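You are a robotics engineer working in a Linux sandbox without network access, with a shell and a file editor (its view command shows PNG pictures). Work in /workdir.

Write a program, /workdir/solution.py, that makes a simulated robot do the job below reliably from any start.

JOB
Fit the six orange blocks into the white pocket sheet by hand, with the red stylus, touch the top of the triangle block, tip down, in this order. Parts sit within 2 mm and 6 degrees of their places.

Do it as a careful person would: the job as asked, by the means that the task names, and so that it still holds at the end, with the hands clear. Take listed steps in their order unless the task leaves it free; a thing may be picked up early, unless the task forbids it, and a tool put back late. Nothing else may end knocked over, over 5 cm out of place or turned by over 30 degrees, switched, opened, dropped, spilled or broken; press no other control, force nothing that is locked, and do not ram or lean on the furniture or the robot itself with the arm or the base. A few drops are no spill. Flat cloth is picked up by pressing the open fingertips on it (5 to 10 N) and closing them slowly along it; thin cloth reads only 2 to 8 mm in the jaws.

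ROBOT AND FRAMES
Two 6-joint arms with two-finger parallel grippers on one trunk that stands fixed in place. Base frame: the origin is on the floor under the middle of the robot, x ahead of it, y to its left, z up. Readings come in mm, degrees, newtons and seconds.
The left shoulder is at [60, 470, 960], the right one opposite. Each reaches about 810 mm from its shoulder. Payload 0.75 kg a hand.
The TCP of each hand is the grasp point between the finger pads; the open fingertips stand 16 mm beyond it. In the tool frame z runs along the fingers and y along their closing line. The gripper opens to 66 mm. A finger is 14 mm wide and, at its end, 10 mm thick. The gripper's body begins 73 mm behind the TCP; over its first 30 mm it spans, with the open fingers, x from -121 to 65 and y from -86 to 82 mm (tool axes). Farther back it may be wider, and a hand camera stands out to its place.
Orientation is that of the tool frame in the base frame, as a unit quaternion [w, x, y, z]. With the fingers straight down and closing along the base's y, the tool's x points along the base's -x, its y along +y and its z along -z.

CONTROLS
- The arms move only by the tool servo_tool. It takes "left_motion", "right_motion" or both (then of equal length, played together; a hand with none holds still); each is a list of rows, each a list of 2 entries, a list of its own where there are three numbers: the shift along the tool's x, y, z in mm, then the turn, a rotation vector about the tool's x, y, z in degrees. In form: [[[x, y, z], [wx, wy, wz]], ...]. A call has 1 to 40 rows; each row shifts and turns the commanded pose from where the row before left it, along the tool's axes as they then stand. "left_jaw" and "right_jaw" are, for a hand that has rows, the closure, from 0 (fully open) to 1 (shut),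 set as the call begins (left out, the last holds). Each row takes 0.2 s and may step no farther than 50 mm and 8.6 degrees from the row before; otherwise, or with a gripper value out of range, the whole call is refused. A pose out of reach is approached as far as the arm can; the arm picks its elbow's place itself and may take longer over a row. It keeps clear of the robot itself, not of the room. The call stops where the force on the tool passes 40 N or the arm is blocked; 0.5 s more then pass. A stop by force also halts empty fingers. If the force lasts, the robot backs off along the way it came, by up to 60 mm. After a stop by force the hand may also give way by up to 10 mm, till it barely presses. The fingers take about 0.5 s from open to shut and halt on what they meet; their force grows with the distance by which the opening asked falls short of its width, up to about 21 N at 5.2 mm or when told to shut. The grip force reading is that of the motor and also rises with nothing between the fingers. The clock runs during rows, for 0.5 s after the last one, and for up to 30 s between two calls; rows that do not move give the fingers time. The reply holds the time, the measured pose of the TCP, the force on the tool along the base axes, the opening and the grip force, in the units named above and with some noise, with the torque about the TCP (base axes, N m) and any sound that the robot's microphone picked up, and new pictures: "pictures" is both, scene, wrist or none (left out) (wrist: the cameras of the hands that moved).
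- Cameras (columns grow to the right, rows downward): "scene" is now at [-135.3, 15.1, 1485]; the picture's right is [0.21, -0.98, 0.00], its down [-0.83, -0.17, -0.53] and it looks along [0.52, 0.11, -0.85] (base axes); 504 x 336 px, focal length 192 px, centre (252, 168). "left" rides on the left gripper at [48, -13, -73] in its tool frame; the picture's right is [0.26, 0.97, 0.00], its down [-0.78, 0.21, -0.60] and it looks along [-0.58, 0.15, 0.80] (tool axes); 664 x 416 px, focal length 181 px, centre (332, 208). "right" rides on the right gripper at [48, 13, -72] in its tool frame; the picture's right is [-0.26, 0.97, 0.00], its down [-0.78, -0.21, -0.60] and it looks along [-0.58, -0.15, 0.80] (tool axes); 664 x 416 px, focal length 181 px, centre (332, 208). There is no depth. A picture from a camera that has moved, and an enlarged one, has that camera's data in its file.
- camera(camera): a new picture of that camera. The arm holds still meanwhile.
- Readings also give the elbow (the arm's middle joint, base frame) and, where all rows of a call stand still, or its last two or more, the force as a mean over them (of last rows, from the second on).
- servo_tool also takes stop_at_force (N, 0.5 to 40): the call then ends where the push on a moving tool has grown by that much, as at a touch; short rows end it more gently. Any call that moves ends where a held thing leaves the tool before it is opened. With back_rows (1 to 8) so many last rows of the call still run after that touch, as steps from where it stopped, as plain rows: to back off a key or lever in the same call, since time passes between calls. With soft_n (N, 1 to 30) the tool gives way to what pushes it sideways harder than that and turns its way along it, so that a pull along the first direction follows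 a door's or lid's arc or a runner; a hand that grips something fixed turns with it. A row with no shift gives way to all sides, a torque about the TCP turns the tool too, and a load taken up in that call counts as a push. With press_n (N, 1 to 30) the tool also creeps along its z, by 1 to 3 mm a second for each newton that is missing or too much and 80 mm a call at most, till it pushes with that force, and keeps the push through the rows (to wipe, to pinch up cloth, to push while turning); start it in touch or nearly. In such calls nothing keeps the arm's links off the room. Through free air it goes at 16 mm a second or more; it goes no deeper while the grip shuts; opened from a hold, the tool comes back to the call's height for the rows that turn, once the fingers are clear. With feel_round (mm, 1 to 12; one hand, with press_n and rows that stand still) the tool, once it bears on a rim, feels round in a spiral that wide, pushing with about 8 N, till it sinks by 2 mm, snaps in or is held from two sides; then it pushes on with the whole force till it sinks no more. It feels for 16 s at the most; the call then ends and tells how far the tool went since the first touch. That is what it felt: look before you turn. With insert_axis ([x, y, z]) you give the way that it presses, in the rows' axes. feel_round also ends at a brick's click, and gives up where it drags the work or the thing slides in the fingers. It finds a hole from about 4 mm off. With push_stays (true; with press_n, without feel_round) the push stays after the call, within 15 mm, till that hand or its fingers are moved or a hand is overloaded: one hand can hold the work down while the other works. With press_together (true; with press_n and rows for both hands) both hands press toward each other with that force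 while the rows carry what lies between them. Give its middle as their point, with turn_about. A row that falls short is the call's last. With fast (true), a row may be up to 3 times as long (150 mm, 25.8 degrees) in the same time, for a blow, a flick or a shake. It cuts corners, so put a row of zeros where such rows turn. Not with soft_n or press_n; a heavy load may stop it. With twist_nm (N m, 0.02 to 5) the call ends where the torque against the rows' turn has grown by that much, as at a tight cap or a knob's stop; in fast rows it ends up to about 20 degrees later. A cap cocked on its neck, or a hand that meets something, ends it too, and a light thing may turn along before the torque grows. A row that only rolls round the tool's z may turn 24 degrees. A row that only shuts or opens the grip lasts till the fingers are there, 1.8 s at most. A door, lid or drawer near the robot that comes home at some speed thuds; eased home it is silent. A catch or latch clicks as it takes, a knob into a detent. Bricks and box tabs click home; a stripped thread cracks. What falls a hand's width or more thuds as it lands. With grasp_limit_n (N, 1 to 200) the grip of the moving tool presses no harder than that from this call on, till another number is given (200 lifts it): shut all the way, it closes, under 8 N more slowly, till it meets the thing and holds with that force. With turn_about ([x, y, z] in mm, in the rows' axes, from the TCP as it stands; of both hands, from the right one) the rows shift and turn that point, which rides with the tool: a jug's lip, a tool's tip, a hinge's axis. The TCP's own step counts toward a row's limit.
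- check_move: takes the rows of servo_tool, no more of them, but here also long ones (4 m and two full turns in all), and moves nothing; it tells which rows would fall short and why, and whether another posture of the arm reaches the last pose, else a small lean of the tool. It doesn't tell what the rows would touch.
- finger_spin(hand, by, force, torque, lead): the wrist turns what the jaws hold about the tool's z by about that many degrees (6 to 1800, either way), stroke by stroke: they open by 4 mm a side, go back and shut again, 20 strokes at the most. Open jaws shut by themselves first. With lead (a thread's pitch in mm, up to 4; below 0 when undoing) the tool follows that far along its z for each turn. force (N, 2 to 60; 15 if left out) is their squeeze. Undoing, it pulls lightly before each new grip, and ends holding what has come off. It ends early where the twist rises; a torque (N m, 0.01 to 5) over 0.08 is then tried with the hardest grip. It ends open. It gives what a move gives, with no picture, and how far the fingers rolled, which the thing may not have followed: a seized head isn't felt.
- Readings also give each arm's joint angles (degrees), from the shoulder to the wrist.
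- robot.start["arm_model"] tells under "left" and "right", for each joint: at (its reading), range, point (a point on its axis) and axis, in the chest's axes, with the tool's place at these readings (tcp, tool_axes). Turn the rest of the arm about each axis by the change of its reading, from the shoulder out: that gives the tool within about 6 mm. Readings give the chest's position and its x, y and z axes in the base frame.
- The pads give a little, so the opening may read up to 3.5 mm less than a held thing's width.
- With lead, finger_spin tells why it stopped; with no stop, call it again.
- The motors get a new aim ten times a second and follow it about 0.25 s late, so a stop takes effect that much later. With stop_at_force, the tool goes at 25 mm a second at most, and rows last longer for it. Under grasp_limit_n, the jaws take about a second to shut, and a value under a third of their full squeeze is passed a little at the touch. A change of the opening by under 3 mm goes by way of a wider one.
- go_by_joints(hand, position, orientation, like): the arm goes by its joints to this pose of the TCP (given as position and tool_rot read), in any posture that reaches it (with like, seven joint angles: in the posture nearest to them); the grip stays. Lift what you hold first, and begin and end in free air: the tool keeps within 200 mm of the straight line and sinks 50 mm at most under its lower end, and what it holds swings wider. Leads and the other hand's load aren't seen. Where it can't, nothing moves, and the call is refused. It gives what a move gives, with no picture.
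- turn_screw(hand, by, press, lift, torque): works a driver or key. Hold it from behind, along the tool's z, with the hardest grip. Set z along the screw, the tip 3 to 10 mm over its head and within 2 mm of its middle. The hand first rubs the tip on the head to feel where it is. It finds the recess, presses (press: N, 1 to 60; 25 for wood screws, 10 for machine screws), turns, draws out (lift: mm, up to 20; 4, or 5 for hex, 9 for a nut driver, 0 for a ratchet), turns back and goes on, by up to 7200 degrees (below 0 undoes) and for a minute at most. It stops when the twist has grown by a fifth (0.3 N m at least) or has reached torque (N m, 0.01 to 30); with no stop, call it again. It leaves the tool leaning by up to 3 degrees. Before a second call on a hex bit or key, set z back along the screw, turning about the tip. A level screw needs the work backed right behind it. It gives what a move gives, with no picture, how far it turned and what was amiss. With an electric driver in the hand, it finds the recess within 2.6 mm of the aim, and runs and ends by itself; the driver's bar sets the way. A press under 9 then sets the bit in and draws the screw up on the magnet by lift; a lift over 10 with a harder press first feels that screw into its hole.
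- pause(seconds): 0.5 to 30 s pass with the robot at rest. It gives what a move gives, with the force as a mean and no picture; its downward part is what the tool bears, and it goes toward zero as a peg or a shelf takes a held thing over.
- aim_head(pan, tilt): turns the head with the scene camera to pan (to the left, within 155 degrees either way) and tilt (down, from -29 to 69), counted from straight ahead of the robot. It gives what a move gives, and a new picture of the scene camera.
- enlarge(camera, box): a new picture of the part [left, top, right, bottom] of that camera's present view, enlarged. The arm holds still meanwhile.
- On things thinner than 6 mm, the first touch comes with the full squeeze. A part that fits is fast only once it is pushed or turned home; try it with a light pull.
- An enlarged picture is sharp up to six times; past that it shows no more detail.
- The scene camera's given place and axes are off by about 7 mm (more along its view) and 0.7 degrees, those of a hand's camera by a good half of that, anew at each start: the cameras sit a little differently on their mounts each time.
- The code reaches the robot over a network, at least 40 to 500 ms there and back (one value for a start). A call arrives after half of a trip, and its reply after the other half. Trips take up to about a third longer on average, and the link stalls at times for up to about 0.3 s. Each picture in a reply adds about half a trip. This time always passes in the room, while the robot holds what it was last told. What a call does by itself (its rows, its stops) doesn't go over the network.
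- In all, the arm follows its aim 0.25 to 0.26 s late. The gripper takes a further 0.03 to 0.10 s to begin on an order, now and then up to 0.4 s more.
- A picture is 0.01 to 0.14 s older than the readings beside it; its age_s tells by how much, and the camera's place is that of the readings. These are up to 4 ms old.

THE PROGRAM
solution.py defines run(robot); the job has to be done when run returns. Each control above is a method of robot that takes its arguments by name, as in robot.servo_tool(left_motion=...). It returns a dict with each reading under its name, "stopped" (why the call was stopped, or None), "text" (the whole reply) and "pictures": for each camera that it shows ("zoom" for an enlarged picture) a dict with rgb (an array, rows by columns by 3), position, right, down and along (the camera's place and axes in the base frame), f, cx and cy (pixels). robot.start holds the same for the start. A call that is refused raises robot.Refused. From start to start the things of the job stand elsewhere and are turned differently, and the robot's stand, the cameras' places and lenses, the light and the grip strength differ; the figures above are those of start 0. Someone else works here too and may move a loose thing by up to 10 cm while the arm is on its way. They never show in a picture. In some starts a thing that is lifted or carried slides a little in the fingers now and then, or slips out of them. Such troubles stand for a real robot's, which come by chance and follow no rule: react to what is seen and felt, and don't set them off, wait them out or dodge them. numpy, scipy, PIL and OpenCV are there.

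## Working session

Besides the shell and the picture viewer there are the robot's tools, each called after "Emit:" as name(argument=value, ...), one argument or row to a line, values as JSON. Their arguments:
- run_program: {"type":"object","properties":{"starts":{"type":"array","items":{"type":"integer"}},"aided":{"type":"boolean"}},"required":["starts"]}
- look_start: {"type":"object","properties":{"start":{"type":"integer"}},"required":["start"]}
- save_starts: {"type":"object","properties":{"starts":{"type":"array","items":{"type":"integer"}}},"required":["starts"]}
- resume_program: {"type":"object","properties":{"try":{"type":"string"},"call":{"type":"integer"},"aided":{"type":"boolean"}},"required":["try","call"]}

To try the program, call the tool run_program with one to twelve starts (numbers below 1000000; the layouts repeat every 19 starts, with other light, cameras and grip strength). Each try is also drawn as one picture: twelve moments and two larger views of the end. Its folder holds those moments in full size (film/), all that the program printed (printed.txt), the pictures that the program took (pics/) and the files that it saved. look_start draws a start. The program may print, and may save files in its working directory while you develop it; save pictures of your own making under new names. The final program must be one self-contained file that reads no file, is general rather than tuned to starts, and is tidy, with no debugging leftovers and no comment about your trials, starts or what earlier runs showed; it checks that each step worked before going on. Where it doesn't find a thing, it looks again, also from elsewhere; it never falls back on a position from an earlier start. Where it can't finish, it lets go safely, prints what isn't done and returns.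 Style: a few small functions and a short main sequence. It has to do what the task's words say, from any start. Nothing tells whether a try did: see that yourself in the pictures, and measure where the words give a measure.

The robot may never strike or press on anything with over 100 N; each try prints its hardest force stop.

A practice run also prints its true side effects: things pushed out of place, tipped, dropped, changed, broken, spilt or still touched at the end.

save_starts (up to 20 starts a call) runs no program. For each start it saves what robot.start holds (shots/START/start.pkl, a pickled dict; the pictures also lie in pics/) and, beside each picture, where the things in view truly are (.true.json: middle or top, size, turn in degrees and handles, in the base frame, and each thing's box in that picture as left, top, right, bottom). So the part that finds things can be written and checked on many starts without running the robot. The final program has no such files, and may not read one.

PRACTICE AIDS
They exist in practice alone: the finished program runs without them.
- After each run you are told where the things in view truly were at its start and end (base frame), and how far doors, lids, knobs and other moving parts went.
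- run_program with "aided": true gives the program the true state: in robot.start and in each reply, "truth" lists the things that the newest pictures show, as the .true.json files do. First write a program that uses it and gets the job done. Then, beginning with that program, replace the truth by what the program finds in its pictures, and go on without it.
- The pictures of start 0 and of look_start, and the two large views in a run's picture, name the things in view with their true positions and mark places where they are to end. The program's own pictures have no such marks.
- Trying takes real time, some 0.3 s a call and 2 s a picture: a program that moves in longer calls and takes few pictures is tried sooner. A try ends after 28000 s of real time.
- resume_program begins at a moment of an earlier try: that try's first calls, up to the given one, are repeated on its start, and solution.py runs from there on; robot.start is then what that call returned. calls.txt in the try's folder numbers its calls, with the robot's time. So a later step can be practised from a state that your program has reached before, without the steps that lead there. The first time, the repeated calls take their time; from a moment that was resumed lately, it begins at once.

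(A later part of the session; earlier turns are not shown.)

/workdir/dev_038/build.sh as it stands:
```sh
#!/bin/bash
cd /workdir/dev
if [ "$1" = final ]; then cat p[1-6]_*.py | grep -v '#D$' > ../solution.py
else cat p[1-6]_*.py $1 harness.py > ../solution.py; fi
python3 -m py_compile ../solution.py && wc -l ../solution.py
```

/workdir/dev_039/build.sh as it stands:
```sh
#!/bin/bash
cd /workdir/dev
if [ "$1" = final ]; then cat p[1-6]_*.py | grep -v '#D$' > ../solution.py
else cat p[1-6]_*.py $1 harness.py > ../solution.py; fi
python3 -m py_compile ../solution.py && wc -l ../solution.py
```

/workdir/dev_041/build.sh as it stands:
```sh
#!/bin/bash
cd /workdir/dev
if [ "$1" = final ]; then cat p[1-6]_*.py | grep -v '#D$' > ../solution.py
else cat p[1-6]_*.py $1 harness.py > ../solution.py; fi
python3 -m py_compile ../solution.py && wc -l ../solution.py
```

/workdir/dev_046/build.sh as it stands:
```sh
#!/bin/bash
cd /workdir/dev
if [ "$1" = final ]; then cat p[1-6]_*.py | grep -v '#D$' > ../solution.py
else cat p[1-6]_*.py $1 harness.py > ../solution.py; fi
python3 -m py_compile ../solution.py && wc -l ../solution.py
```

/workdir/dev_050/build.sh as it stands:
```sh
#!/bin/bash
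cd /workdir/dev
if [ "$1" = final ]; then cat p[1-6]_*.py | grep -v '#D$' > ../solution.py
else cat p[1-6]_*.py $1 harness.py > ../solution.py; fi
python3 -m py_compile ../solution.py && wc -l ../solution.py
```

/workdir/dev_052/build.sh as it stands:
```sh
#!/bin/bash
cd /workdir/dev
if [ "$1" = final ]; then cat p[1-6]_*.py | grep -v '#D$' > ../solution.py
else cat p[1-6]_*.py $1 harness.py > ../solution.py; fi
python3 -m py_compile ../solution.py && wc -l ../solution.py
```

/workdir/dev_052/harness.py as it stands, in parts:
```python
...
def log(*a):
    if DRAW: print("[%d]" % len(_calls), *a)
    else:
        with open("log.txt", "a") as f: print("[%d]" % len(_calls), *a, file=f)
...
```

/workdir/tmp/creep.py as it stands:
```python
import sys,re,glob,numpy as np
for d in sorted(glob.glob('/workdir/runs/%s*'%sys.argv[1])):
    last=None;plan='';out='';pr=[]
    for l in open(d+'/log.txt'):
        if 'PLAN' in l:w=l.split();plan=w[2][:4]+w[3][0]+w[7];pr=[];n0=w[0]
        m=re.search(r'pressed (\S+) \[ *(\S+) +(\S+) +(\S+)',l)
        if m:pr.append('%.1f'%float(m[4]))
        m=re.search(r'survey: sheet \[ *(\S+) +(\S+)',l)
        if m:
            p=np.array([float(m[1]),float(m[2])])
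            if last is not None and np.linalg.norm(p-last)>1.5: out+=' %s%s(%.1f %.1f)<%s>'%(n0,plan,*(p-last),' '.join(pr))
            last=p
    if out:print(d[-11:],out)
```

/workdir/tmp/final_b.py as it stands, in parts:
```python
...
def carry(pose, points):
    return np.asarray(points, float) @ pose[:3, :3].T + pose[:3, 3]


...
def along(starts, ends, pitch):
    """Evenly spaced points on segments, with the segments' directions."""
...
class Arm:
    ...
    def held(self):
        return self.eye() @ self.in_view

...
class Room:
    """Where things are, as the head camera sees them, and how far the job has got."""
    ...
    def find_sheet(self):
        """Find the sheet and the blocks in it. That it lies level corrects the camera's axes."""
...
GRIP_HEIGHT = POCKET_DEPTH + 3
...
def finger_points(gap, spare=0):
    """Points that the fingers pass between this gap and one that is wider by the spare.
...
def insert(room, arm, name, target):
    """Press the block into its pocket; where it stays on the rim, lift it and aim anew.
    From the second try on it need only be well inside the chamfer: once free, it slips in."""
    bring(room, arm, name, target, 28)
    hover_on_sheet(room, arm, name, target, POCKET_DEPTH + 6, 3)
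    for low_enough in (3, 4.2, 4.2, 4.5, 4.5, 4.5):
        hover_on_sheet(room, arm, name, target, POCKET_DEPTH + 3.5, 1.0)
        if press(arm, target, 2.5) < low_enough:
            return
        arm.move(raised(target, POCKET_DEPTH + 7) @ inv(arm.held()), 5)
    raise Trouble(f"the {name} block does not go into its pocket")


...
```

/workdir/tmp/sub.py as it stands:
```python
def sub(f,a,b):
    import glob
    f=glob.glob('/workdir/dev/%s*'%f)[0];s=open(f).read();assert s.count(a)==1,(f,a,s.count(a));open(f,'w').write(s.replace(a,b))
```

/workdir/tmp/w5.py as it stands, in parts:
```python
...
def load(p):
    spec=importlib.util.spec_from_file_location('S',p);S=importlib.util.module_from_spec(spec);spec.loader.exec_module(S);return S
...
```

View /workdir/runs/053_start102/film.png

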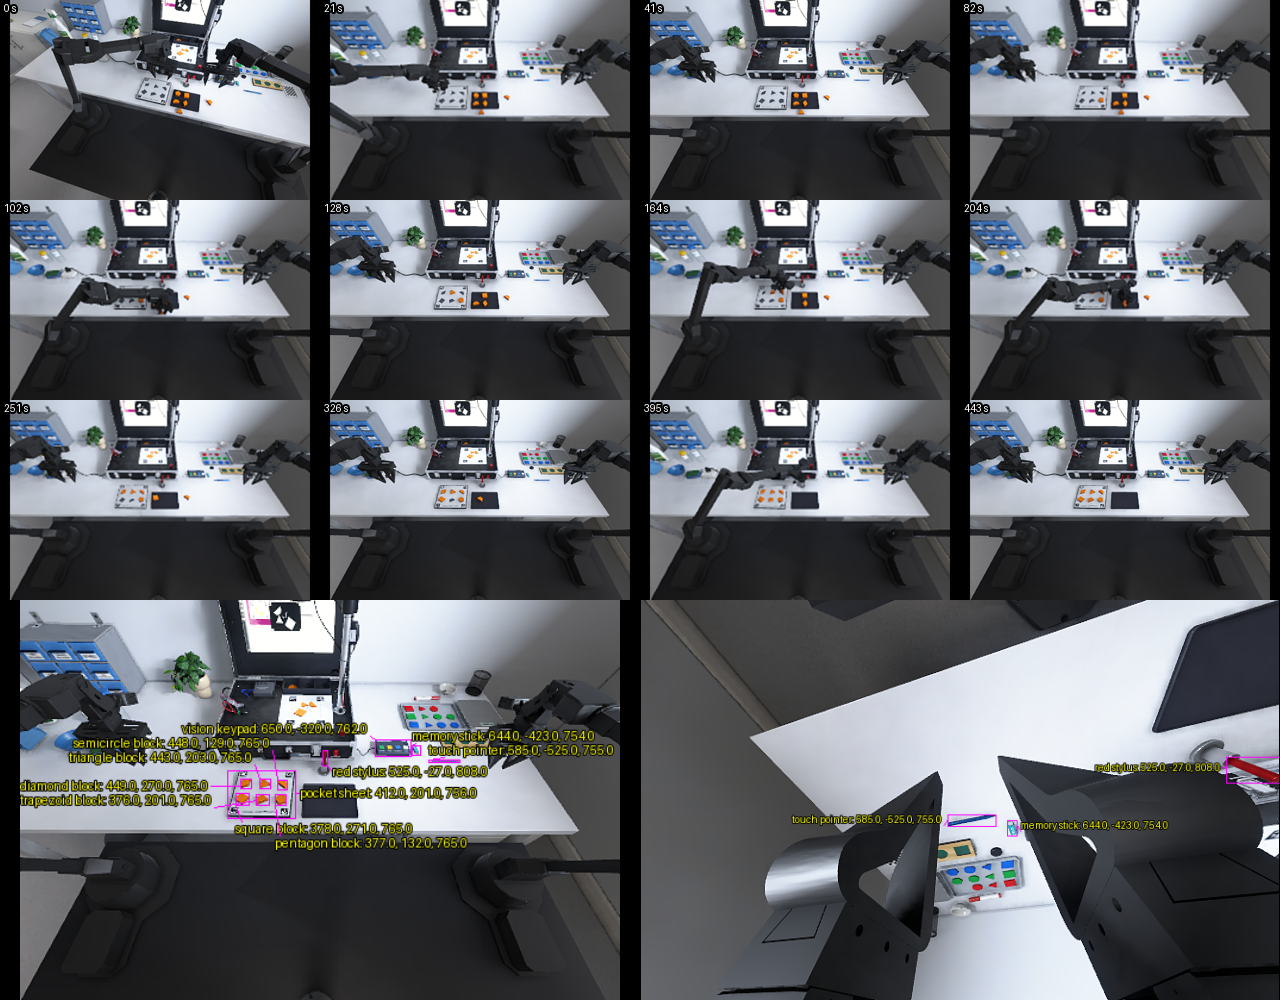

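```bash
cd /workdir; cat runs/053_start102/pics/007_zoom.json | head -c 700; echo; dev/build.sh; cp solution.py tmp/devsol.py; cp tmp/final_b.py solution.py; cat > tmp/f1.py <<'E'
import sys,glob,json,os,pickle
sys.path.insert(0,'/workdir/tmp');import devsol as S;from devsol import *
out=[];S.log=lambda *a:out.append(' '.join(map(str,a)))
def pic(f):
    j=json.load(open(f[:-4]+'.json'));j['rgb']=cv2.imread(f)[...,::-1].copy();return j
for d in sorted(glob.glob('/workdir/runs/%s*'%sys.argv[1])):
    fs=sorted(glob.glob(d+'/pics/*.png'));line='';last=None
    class Rb:
        start={'pictures':{'scene':pic(d+'/pics/000_scene.png')}}
        def aim_head(s,**k):return {'pictures':{'scene':pic(fs[s.i])}}
        def enlarge(s,**k):s.i+=1;return {'pictures':{'zoom':pic(fs[s.i])}}
    rb=Rb();room=Room(rb,[]);seated=set()
    for i,f in enumerate(fs):
        if f.endswith('scene.png') and '000_' not in f:
            rb.i=i
            try:room.find_sheet()
            except Exception as e:line+=' ERR';continue
            p=room.sheet[:2,3];new=room.seated-seated;seated=set(room.seated)
            if last is not None:line+=' %s:%s(%.1f %.1f)'%(os.path.basename(f)[:3],''.join(n[:3] for n in new),*(p-last))
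            last=p
    print(d[-8:],line,flush=True)
E
cd tmp; python3 f1.py 053
```

```text
{"position": [-130.2, 0.0, 1488.9], "right": [0.0005, -1.0, 0.0], "down": [-0.8188, -0.0004, -0.5741], "along": [0.5741, 0.0003, -0.8188], "f": 1209.0, "cx": 546.0, "cy": 192.0, "age_s": 0.031}
1568 ../solution.py
start100  034:(0.0 -0.0) 077:sem(0.1 -0.0) 117:pen(-0.2 0.8) 150:dia(0.0 0.2) 179:(-0.0 -0.0) 208:tri(-0.1 0.0) 233:(0.0 -0.0) 266:squ(0.1 0.0) 290:(0.0 0.0) 318:tra(-0.0 -0.0) 358:(0.0 -0.0)
start101  034:(0.0 -0.0) 077:sem(0.0 -0.0) 115:pen(0.4 0.1) 129:(0.0 -0.0) 150:(0.0 -0.0) 185:(0.0 -0.0) 227:tri(-0.0 -0.0) 260:(-0.0 -0.0) 297:squ(-0.1 0.0) 330:(0.0 0.0) 379:tra(1.4 -1.2) 416:dia(-0.6 -0.4) 457:(0.0 0.0)
start102  034:(0.0 -0.0) 068:pen(1.2 1.6) 104:tri(0.0 0.2) 154:sem(2.2 -2.3) 186:dia(4.3 1.0) 199:(0.0 0.0) 231:squ(-0.2 0.5) 255:(-0.0 -0.0) 289:tra(-0.6 5.1) 329:(0.0 -0.0)
start103  035:(-0.0 0.0) 071:pen(0.0 0.1) 107:squ(0.0 -0.0) 147:sem(0.6 -0.4) 179:dia(0.0 0.0) 207:(0.0 -0.0) 237:tra(0.2 0.1) 265:(-0.0 0.0) 298:tri(0.0 0.0) 340:(0.1 -0.0)
start104  035:(0.0 -0.0) 077:pen(-0.2 0.3) 114:sem(-0.0 0.0) 142:(0.0 0.0) 180:tri(1.3 -0.6) 207:(0.0 -0.0) 239:squ(-0.1 0.1) 265:(0.0 0.0) 297:dia(-0.0 0.0) 325:(-0.0 0.0) 353:tra(0.0 0.0) 392:(0.2 -0.2)
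_start91  035:(0.0 -0.0) 071:sem(-0.1 0.1) 107:pen(-0.0 0.0) 141:dia(-0.1 -0.0) 169:(0.0 -0.0) 204:tri(-0.0 -0.0) 233:(0.0 -0.0) 262:tra(-0.0 0.0) 290:(0.0 -0.0) 320:squ(-0.0 -0.0) 362:(0.5 -0.1)
_start92  035:(0.0 0.0) 071:pen(-0.0 0.0) 114:dia(0.1 0.9) 160:sem(0.2 -0.2) 191:squ(0.0 0.6) 217:(-0.0 -0.0) 247:tri(1.3 0.3) 272:(-0.0 -0.0) 303:tra(-0.0 0.2) 344:(1.1 -0.8)
_start95  033:(-0.0 0.0) 073:sem(-0.2 0.3) 104:pen(-0.0 0.0) 137:dia(-0.0 0.1) 168:tri(-0.0 -0.0) 193:(-0.0 0.0) 222:tra(-0.0 -0.0) 248:(-0.0 -0.0) 282:squ(-0.0 -0.0) 324:(0.1 -0.0)
_start96  035:(0.0 -0.0) 072:dia(0.0 0.0) 114:sem(-0.5 0.5) 148:pen(-0.0 -0.0) 174:(0.0 0.0) 210:tri(0.0 0.1) 236:(0.0 0.0) 268:tra(0.0 -0.0) 292:(0.0 -0.0) 321:squ(0.5 -0.3) 361:(0.3 -0.1)
_start97  034:(-0.0 -0.0) 068:pen(-0.0 -0.0) 100:tra(-0.1 -0.0) 132:sem(-0.4 -0.6) 158:(0.0 0.0) 191:tri(-0.0 -0.0) 217:(0.0 0.0) 247:dia(-0.6 -0.0) 271:(0.0 0.0) 299:squ(-0.0 -0.0) 338:(0.0 0.0)
_start98  034:(0.0 -0.0) 070:pen(-0.0 0.0) 104:dia(-0.7 0.8) 141:sem(-0.0 0.0) 168:(0.0 -0.0) 199:tri(0.0 -0.0) 211:(0.0 -0.0) 237:(-0.0 0.0) 267:tra(-0.0 -0.0) 291:(-0.0 0.0) 319:squ(0.2 -0.9) 358:(0.0 -0.0)
_start99  035:(-0.0 0.0) 070:pen(-0.0 0.0) 106:tra(-0.2 -0.2) 139:tri(-0.3 -0.1) 166:(0.0 0.0) 198:dia(-0.0 0.0) 224:(0.0 0.0) 263:squ(0.0 -0.0) 294:sem(0.0 0.0) 331:(0.0 0.0)
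```

```bash
cd /workdir; dev/build.sh
```

```text
1568 ../solution.py
```

Emit:
run_program(
  starts=[102,101],
  aided=true,
)

```text
start 102: the program ran to its end; ended at 464 s after 288 calls; force stops 0; side effects: none; picture: runs/054_start102/film.png
truly, at the start (base frame, mm): square block middle [415.0, -45.0, 763.0], turned -84.0 degrees; triangle block middle [273.0, -14.0, 759.0], turned 29.0 degrees; semicircle block middle [346.0, 19.0, 763.0], turned -78.0 degrees; pentagon block middle [417.0, 19.0, 763.0], turned -95.0 degrees; diamond block middle [345.0, -45.0, 763.0], turned -6.0 degrees; trapezoid block middle [403.0, -213.0, 759.0], turned -138.0 degrees; red stylus middle [524.0, -29.0, 808.0], turned -90.0 degrees; pocket sheet middle [405.0, 195.0, 756.0], turned -90.0 degrees; block tray middle [380.0, -45.0, 754.0], turned -90.0 degrees; carrying handle middle [569.0, 165.0, 789.0], turned to -0.0 degrees (shut 0.0, open 90.0); right latch lever middle [571.0, 5.0, 822.0], turned to -0.0 degrees (shut 0.0, open 110.0); power switch middle [573.0, -73.0, 805.0], turned to 12.0 degrees (shut -12.0, open 12.0); stylus stand middle [524.0, -29.0, 772.0], turned -90.0 degrees; left latch lever middle [571.0, 325.0, 822.0], turned to -0.0 degrees (shut 0.0, open 110.0); stop button rim middle [639.0, -96.0, 854.0], turned to -0.0 degrees (shut 0.0, open 50.0); emergency stop button middle [639.0, -96.0, 854.0], slid to -0.0 (shut 0.0, open 4.0)
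truly, at the end (base frame, mm): square block middle [370.0, 264.0, 765.0], turned 57.0 degrees; triangle block middle [437.0, 198.0, 765.0], turned 54.0 degrees; semicircle block middle [443.0, 124.0, 765.0], turned -129.0 degrees; pentagon block middle [372.0, 125.0, 765.0], turned -70.0 degrees; diamond block middle [442.0, 264.0, 765.0], turned -38.0 degrees; trapezoid block middle [370.0, 194.0, 765.0], turned -62.0 degrees; red stylus middle [525.0, -27.0, 808.0], turned -84.0 degrees; left latch lever middle [571.0, 325.0, 822.0], turned to -0.0 degrees (shut 0.0, open 110.0); left latch loop middle [571.0, 325.0, 809.0], turned to 0.0 degrees (shut 0.0, open 170.0); touch pointer middle [585.0, -525.0, 755.0], turned -90.0 degrees; pocket sheet middle [406.0, 194.0, 756.0], turned -90.0 degrees; memory stick middle [644.0, -423.0, 754.0], turned -82.0 degrees; vision keypad middle [650.0, -320.0, 762.0], turned -90.0 degrees
truly, parts that move: carrying handle turns from 0 (shut) to 90 (open) degrees: -0 at the start, -0 to -0 on the way, -0 at the end; right latch lever turns from 0 (shut) to 110 (open) degrees: -0 at the start, -0 to -0 on the way, -0 at the end; power switch turns from -12 (shut) to 12 (open) degrees: 12 at the start, 12 to 12 on the way, 12 at the end; left latch lever turns from 0 (shut) to 110 (open) degrees: -0 at the start, -0 to -0 on the way, -0 at the end; stop button rim turns from 0 (shut) to 50 (open) degrees: -0 at the start, -0 to -0 on the way, -0 at the end; emergency stop button slides from 0 (shut) to 4 (open) mm: -0 at the start, -0 to -0 on the way, -0 at the end; left latch loop turns from 0 (shut) to 170 (open) degrees: 0 at the start, 0 to 0 on the way, 0 at the end; calibrate key slides from 0 (shut) to 3 (open) mm: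 -0 at the start, -0 to -0 on the way, -0 at the end
Done.
real time 393 s, calls 288, pictures 112

start 101: the program ran to its end; ended at 661 s after 386 calls; force stops 0; side effects: none; picture: runs/054_start101/film.png
truly, at the start (base frame, mm): square block middle [451.0, -95.0, 763.0], turned -108.0 degrees; triangle block middle [405.0, -157.0, 763.0], turned -99.0 degrees; semicircle block middle [403.0, -28.0, 763.0], turned -79.0 degrees; pentagon block middle [473.0, -29.0, 763.0], turned -96.0 degrees; diamond block middle [338.0, -69.0, 759.0], turned -129.0 degrees; trapezoid block middle [528.0, -239.0, 759.0], turned -143.0 degrees; red stylus middle [579.0, -82.0, 808.0], turned -88.0 degrees; pocket sheet middle [455.0, 145.0, 756.0], turned -90.0 degrees; block tray middle [435.0, -93.0, 754.0], turned -91.0 degrees; carrying handle middle [619.0, 115.0, 789.0], turned to -0.0 degrees (shut 0.0, open 90.0); left latch lever middle [621.0, 275.0, 822.0], turned to -0.0 degrees (shut 0.0, open 110.0); left latch loop middle [621.0, 275.0, 809.0], turned to 0.0 degrees (shut 0.0, open 170.0); right latch lever middle [621.0, -45.0, 822.0], turned to -0.0 degrees (shut 0.0, open 110.0); right latch loop middle [621.0, -45.0, 809.0], turned to 0.0 degrees (shut 0.0, open 170.0); stylus stand middle [579.0, -82.0, 772.0], turned -88.0 degrees
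truly, at the end (base frame, mm): square block middle [420.0, 214.0, 765.0], turned 147.0 degrees; triangle block middle [498.0, 147.0, 765.0], turned -66.0 degrees; semicircle block middle [494.0, 73.0, 765.0], turned -127.0 degrees; pentagon block middle [423.0, 74.0, 765.0], turned -70.0 degrees; diamond block middle [492.0, 214.0, 765.0], turned 142.0 degrees; trapezoid block middle [420.0, 144.0, 765.0], turned -61.0 degrees; red stylus middle [578.0, -80.0, 808.0], turned -81.0 degrees; left latch lever middle [621.0, 275.0, 822.0], turned to -0.0 degrees (shut 0.0, open 110.0); left latch loop middle [621.0, 275.0, 809.0], turned to 0.0 degrees (shut 0.0, open 170.0); touch pointer middle [635.0, -575.0, 755.0], turned -90.0 degrees; pocket sheet middle [456.0, 144.0, 756.0], turned -90.0 degrees
truly, parts that move: carrying handle turns from 0 (shut) to 90 (open) degrees: -0 at the start, -0 to -0 on the way, -0 at the end; left latch lever turns from 0 (shut) to 110 (open) degrees: -0 at the start, -0 to -0 on the way, -0 at the end; left latch loop turns from 0 (shut) to 170 (open) degrees: 0 at the start, 0 to 0 on the way, 0 at the end; right latch lever turns from 0 (shut) to 110 (open) degrees: -0 at the start, -0 to -0 on the way, -0 at the end; right latch loop turns from 0 (shut) to 170 (open) degrees: 0 at the start, 0 to 0 on the way, 0 at the end; power switch turns from -12 (shut) to 12 (open) degrees: 12 at the start, 12 to 12 on the way, 12 at the end; stop button rim turns from 0 (shut) to 50 (open) degrees: -0 at the start, -0 to -0 on the way, -0 at the end; emergency stop button slides from 0 (shut) to 4 (open) mm: -0 at the start, -0 to -0 on the way, -0 at the end
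Trouble: the left arm does not reach there
Trouble: the left arm does not reach there
Trouble: the left arm does not reach there
Done.
real time 534 s, calls 386, pictures 156
```

```bash
cd /workdir; cp tmp/final_b.py solution.py; python3 tmp/creep.py 054; grep -n "errors" runs/054_start10[12]/log.txt | cut -c1-200; grep -B7 -A1 "TROUBLE" runs/054_start101/log.txt | grep -v "sits\|stance" | cut -c1-170; grep "pressed\|PLAN\|gripped\|sunk" runs/054_start102/log.txt | cut -c1-120
```

```text
54_start101  [71]pentl16(1.3 -1.3)<3.5 -0.8>
runs/054_start101/log.txt:15:[18] errors [-0.62  0.18  0.27  3.96  1.   -0.49] [-3.    0.85 -5.21 -0.51  4.18  1.68] [-0.16  0.15 -0.27]
runs/054_start101/log.txt:20:[27] errors [ 0.42  0.22 -0.01  1.48 -0.33 -3.88] [ 3.55 -0.73 -2.56  0.19  0.95 -0.98] [-0.   -0.2  -0.36]
runs/054_start102/log.txt:16:[18] errors [-0.03 -0.89 -0.02 -0.86  0.82 -2.42] [-10.84   4.03   7.63  -1.82   3.68  -9.27] [-0.05  0.18 -0.07]
runs/054_start102/log.txt:21:[27] errors [ 0.7  -0.52 -0.08  0.71  0.48 -1.74] [-4.09 -0.12  7.77 -5.22  1.23 -3.95] [ 0.15 -0.6   0.2 ]
[263]   tray 1.36 [434.96 -86.7  745.09]
[264]   diamond 0.93 [335.45 -63.   744.05] yaw 50.7 lean 0.1  next 0
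[265]   stylus 0.95 [574.87 -74.52 752.95] [-0.  0.  1.]
[265] survey: sheet [451.32 149.98 757.09] -89.38 seated ['pentagon', 'semicircle', 'square', 'trapezoid', 'triangle'] loose ['diamond']
[265]   from [335.45 -63.   744.05] [0. 0. 1.] [-1.89  1.17 25.82]
[265] PLAN diamond left cost 4.9 tilt 8 [486.56 220.36 751.09]  lean 0
[268]   see diamond 0.94 [ 3.9  -3.04  2.46] [-0.24  0.01  0.54]
[268] TROUBLE the left arm does not reach there
[274] sheet share 0.96
--
[276] survey: sheet [451.32 149.98 757.09] -89.38 seated ['pentagon', 'semicircle', 'square', 'trapezoid', 'triangle'] loose ['diamond']
[276] LOOKOUT [335.47 -63.   744.02]
[279]   calib right share 0.92 [0.92 0.92 0.92] [-0.45  0.74 -1.22] [-0.08 -0.2   0.07]
[281]   diamond 1.00 [334.93 -61.69 742.46] yaw 51.2 lean 0.0  next 0
[283]   from [334.93 -61.69 742.46] [0. 0. 1.] [-1.89  1.17 25.82]
[283] PLAN diamond left cost 4.4 tilt 8 [486.56 220.36 751.09]  lean 0
[286]   see diamond 1.00 [ 4.33 -2.87  4.34] [-0.12 -0.02  0.41]
[286] TROUBLE the left arm does not reach there
[292] sheet share 0.96
--
[294] survey: sheet [451.32 149.98 757.1 ] -89.38 seated ['pentagon', 'semicircle', 'square', 'trapezoid', 'triangle'] loose ['diamond']
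[294] LOOKOUT [335.54 -62.99 743.99]
[297]   calib right share 0.92 [0.92 0.92 0.92] [ 0.18  0.09 -0.1 ] [-0.    0.01 -0.01]
[299]   diamond 1.00 [335.06 -61.51 742.33] yaw 51.2 lean 0.0  next 0
[301]   from [335.06 -61.51 742.33] [0. 0. 1.] [-1.89  1.17 25.82]
[301] PLAN diamond left cost 7.3 tilt 8 [486.56 220.36 751.1 ]  lean 0
[304]   see diamond 0.92 [ 4.12 -5.12  3.71] [-0.    0.04 -0.  ]
[304] TROUBLE the left arm does not reach there
[310] sheet share 0.96
[32] PLAN pentagon left cost 0.1 tilt 0 [356.74 127.9  769.17]  lean 0
[40]   sunk [ 0.67  1.65 -2.41]
[41]   sunk [-1.04 -0.34 -1.71]
[42]   gripped gap 36.8 of 38.0 [-0.63 -0.54 -2.12]
[52]   pressed 2.5 [ 0.34 -0.37 -1.16 -0.01 -0.13 -0.2 ]
[61] PLAN triangle left cost 0.3 tilt 0 [428.56 198.08 769.17]  lean 0
[69]   sunk [ 1.24 -0.15  2.08]
[70]   sunk [0.95 0.23 0.18]
[71]   gripped gap 34.0 of 35.2 [ 1.05  0.52 -0.32]
[83]   pressed 2.5 [ 0.37 -1.7   3.24 -0.18  0.04  0.02]
[90]   pressed 2.5 [ 0.34 -0.14 -1.91 -0.2   0.12 -0.09]
[99] PLAN semicircle left cost 0.6 tilt 0 [428.72 128.02 769.17]  lean 0
[106]   sunk [0.74 0.56 0.89]
[107]   gripped gap 20.5 of 22.0 [0.84 0.36 0.79]
[121]   pressed 2.5 [-0.38  1.86  5.01  0.34 -0.09  0.04]
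[126]   pressed 2.5 [-0.8  -0.22  3.31 -0.06  0.21 -0.14]
[135] PLAN diamond left cost 0.9 tilt 8 [428.8  267.68 769.17]  lean 0
[142]   sunk [0.04 0.51 0.17]
[143]   gripped gap 25.7 of 26.3 [ 2.14 -0.86  1.96]
[155]   pressed 2.5 [-0.42  0.06 -0.97  0.21 -0.17  0.25]
[164] PLAN square left cost 2.8 tilt 16 [357.4  267.39 769.17]  lean 0
[171]   sunk [1.7  1.53 0.15]
[172]   gripped gap 33.3 of 34.0 [1.6  1.42 0.27]
[186]   pressed 2.5 [-0.87 -0.64 -0.26 -0.39  0.21  0.22]
[194] PLAN trapezoid right cost 4.7 tilt 0 [369.85  -9.12 767.17] relay lean 0
[201]   sunk [-0.41 -0.39 -0.01]
[202]   gripped gap 23.9 of 25.0 [-0.31  0.11 -0.11]
[209]   pressed 3 [ 0.42  0.   -0.23 -0.   -0.31  0.05]
[217] PLAN trapezoid left cost 0.3 tilt 0 [357.4  197.5  769.17]  lean 0
[226]   sunk [ 0.56  0.91 -0.17]
[227]   gripped gap 39.9 of 40.9 [ 0.56  1.21 -0.27]
[239]   pressed 2.5 [ 0.94  0.43 -0.93 -0.02  0.12 -0.1 ]
[246] PLAN stylus left cost 0.9 tilt 36 [429.41 197.63 787.17]  lean 0
[255]   sunk [0.36 0.77 0.11]
[256]   gripped gap 11.8 of 12.5 [ 0.9  0.4 -0.1]
[263]   pressed 7 [ 0.66 -1.39 -1.92 -0.35 -0.4  -0.07]
[279]   pressed 0 [ 0.75  1.05 -1.63  0.25  0.14  0.48]
[280]   pressed 2 [ 2.13 -0.24  0.33 -0.05 -0.14  0.36]
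```

```bash
cd /workdir; cat tmp/creep2.py; grep -h TROUBLE runs/0[3-5]*/log.txt | sed -E 's/^\[[0-9]+\] //; s/(square|diamond|trapezoid|semicircle|pentagon|triangle)/X/' | sort | uniq -c | sort -rn
```

```text
import sys,re,glob,os,numpy as np
rows=[]
for d in sorted(glob.glob('/workdir/runs/0[345]*')):
    if not os.path.exists(d+'/log.txt') or int(os.path.basename(d)[:3])<34:continue
    last=None;cur=None
    for l in open(d+'/log.txt'):
        v=lambda:np.array(re.findall(r'\[([^\]]*)\]',l)[1].split(),float)
        if 'STAND' in l or 'TROUBLE' in l:cur=None
        if 'PLAN' in l:
            w=l.split();cur=None if 'relay' in l or 'stylus' in l else dict(n=w[0]+w[2][:4],tilt=int(w[7]),h=3.,pr=[])
        elif cur and 'gripped' in l:cur['h']+=v()[2]
        elif cur and '   held ' in l:cur['h']-=v()[2]
        elif cur and 'pressed' in l:cur['pr'].append(v()[2])
        m=re.search(r'survey: sheet \[ *(\S+) +(\S+)',l)
        if m:
            p=np.array([float(m[1]),float(m[2])])
            if last is not None and cur and cur['pr']:rows.append((cur['h']+cur['pr'][-1],np.linalg.norm(p-last),len(cur['pr']),cur['tilt'],cur['pr'][-1],d[-11:]+cur['n']))
            last=p;cur=None
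a=np.array([r[:5] for r in rows]);print(len(a))
one=a[a[:,2]==1]
for lo,hi in zip([-9,0,.5,1,1.5,2,2.5,3,4],[0,.5,1,1.5,2,2.5,3,4,12]):
    s=one[(one[:,0]>=lo)&(one[:,0]<hi)]
    if len(s):print(lo,hi,len(s),'mean %.2f max %.2f n>1.5: %d'%(s[:,1].mean(),s[:,1].max(),(s[:,1]>1.5).sum()))
for k in (2,3,4):
    s=a[a[:,2]==k]
    if len(s):print('presses',k,len(s),'mean %.2f max %.2f'%(s[:,1].mean(),s[:,1].max()))
for r in rows:
    if r[1]>2.2:print('tip %.1f creep %.1f n %d tilt %d last %.1f %s'%r)
     53 TROUBLE the X block is not where it was seen
     18 TROUBLE the fingers did not close as planned
      8 TROUBLE the left arm does not reach there
      7 TROUBLE let fall for practice
      4 TROUBLE the X is not in the fingers
      4 TROUBLE lost
      3 TROUBLE the left arm fell short: out of reach
      3 TROUBLE the fingers landed on something
      2 TROUBLE the sheet is not where it was seen
      2 TROUBLE the left arm fell short: stopped in row 8 (left hand): the held thing left the tool; the commanded pose is now the measured one
      2 TROUBLE the left arm fell short: stopped in row 14 (left hand): the held thing left the tool; the commanded pose is now the measured one
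      2 TROUBLE the left arm fell short: stopped in row 1 (left hand): the held thing left the tool; the commanded pose is now the measured one
      1 TROUBLE the right arm fell short: stopped in row 7 (right hand): the held thing left the tool; the commanded pose is now the measured one
      1 TROUBLE the right arm fell short: stopped in row 15 (right hand): the held thing left the tool; the commanded pose is now the measured one
      1 TROUBLE the right arm fell short: stopped in row 11 (right hand): the held thing left the tool; the commanded pose is now the measured one
      1 TROUBLE the right arm does not reach there
      1 TROUBLE the right arm does not get to its place
      1 TROUBLE the left arm fell short: stopped in row 7 (left hand): the held thing left the tool; the commanded pose is now the measured one
      1 TROUBLE the left arm fell short: stopped in row 4 (left hand): the held thing left the tool; the commanded pose is now the measured one
      1 TROUBLE the left arm fell short: stopped in row 3 (left hand): the held thing left the tool; the commanded pose is now the measured one
      1 TROUBLE the left arm fell short: stopped in row 19 (left hand): the held thing left the tool; the commanded pose is now the measured one
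      1 TROUBLE the left arm fell short: stopped in row 17 (left hand): the held thing left the tool; the commanded pose is now the measured one
```

```bash
cd /workdir; python3 tmp/creep2.py; cat tmp/g.py; cat tmp/h.py
```

```text
386
-9 0 6 mean 3.02 max 5.04 n>1.5: 5
0 0.5 15 mean 0.94 max 3.92 n>1.5: 3
0.5 1 26 mean 0.45 max 2.31 n>1.5: 2
1 1.5 31 mean 0.36 max 2.34 n>1.5: 3
1.5 2 38 mean 0.16 max 0.92 n>1.5: 0
2 2.5 58 mean 0.24 max 1.62 n>1.5: 1
2.5 3 41 mean 0.14 max 0.98 n>1.5: 0
3 4 40 mean 0.23 max 1.83 n>1.5: 1
4 12 55 mean 0.16 max 1.78 n>1.5: 1
presses 2 63 mean 0.90 max 5.52
presses 3 10 mean 1.67 max 5.08
presses 4 2 mean 3.46 max 6.03
tip 0.3 creep 2.9 n 1 tilt 16 last -0.1 034_start47[34]pent
tip -0.0 creep 3.0 n 1 tilt 8 last 0.2 038_start28[91]semi
tip -0.2 creep 2.6 n 1 tilt 16 last -0.1 038_start47[34]pent
tip 0.9 creep 2.3 n 1 tilt 8 last -0.1 040_start58[280]squa
tip 10.3 creep 6.0 n 4 tilt 0 last 4.5 040_start64[90]semi
tip -0.4 creep 4.3 n 1 tilt 0 last -0.7 041_start71[171]trap
tip 1.1 creep 2.2 n 1 tilt 0 last -0.4 041_start72[34]semi
tip 4.5 creep 5.1 n 3 tilt 8 last 3.5 041_start72[95]diam
tip 1.3 creep 2.3 n 1 tilt 0 last -0.7 041_start75[139]trap
tip -0.0 creep 5.0 n 1 tilt 0 last -0.9 041_start77[33]diam
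tip 0.3 creep 3.9 n 1 tilt 0 last -0.2 /046_start5[199]pent
tip 0.3 creep 4.2 n 2 tilt 0 last -0.4 /049_start1[425]tria
tip 1.7 creep 2.3 n 2 tilt 16 last 0.0 050_start17[335]trap
tip 0.2 creep 5.5 n 2 tilt 0 last -0.9 /050_start7[86]tria
tip 5.6 creep 2.8 n 3 tilt 0 last 3.2 /051_start1[62]semi
tip 0.9 creep 4.7 n 2 tilt 0 last -0.6 /052_start7[306]trap
import sys,pickle,cv2,glob,numpy as np
# g.py RUN cols width calls...  -> raw pictures montage
run=sorted(glob.glob('/workdir/runs/%s*'%sys.argv[1]))[0];start,calls=pickle.load(open(run+'/calls.pkl','rb'))
cols,w=int(sys.argv[2]),int(sys.argv[3]);ims=[]
for n in sys.argv[4:]:
    p=list(calls[int(n)-1][2]['pictures'].values())[0];im=cv2.imdecode(p['rgb'],1)[...,::-1]
    im=np.ascontiguousarray(cv2.resize(im,(w,int(w*.63)),interpolation=cv2.INTER_CUBIC));cv2.putText(im,n,(4,14),0,.5,(0,255,255),1);ims.append(im)
while len(ims)%cols:ims.append(ims[0]*0)
cv2.imwrite('/workdir/tmp/a.png',np.vstack([np.hstack(ims[i:i+cols]) for i in range(0,len(ims),cols)]))
import sys,cv2,glob,numpy as np
# h.py RUN cols width lastN [skip] -> montage of the program's last pictures
run=glob.glob('/workdir/runs/%s*'%sys.argv[1])[0];fs=sorted(glob.glob(run+'/pics/*.png'))
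cols,w=int(sys.argv[2]),int(sys.argv[3]);ims=[]
for k in sys.argv[4:]:
    f=fs[-int(k)];im=cv2.resize(cv2.imread(f),(w,int(w*.63)),interpolation=cv2.INTER_CUBIC);cv2.putText(im,f.split('/')[-1][:-4]+' -'+k,(4,14),0,.5,(0,255,255),1);ims.append(im)
while len(ims)%cols:ims.append(ims[0]*0)
cv2.imwrite('/workdir/tmp/a.png',np.vstack([np.hstack(ims[i:i+cols]) for i in range(0,len(ims),cols)]))
```

```bash
cd /workdir/tmp; python3 - <<'E'
from sub import sub
sub('p6','''    """Press the block into its pocket; where it stays on the rim, lift it and aim anew.
    From the second try on it need only be well inside the chamfer: once free, it slips in."""
''','''    """Press the block into its pocket, but not the fingertips on the sheet, which they would drag along.
    Where the block stays on the rim, lift it and aim anew. From the second try on it need only be
    well inside the chamfer: once free, it slips in."""
''')
sub('p6','''        if press(arm, target, 2.5) < low_enough:
''','''        fingertips = carry(target @ inv(arm.held()), finger_points(arm.gap))[:, 2].min()
        if press(arm, target, np.clip(fingertips - room.sheet[2, 3], -1, 2.5)) < low_enough:
''')
E
cd /workdir; cat > dev/t_tmp.py <<'E'

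# practice only: grip low, and press the old way for every other block
GRIP_HEIGHT -= 2.0
_insert, _press, _old = insert, press, [False, 0]
def insert(room, arm, name, target):
    _old[1] += 1
    _old[0] = (_old[1] + int(room.case[0, 3] * 7)) % 2 == 0
    log("MODE", "old" if _old[0] else "new")
    try: _insert(room, arm, name, target)
    finally: _old[0] = False
def press(arm, target, depth):
    log("  room %.1f" % depth)
    return _press(arm, target, 2.5 if _old[0] else round(float(depth), 1))
E
dev/build.sh t_tmp.py
```

```text
1583 ../solution.py
```

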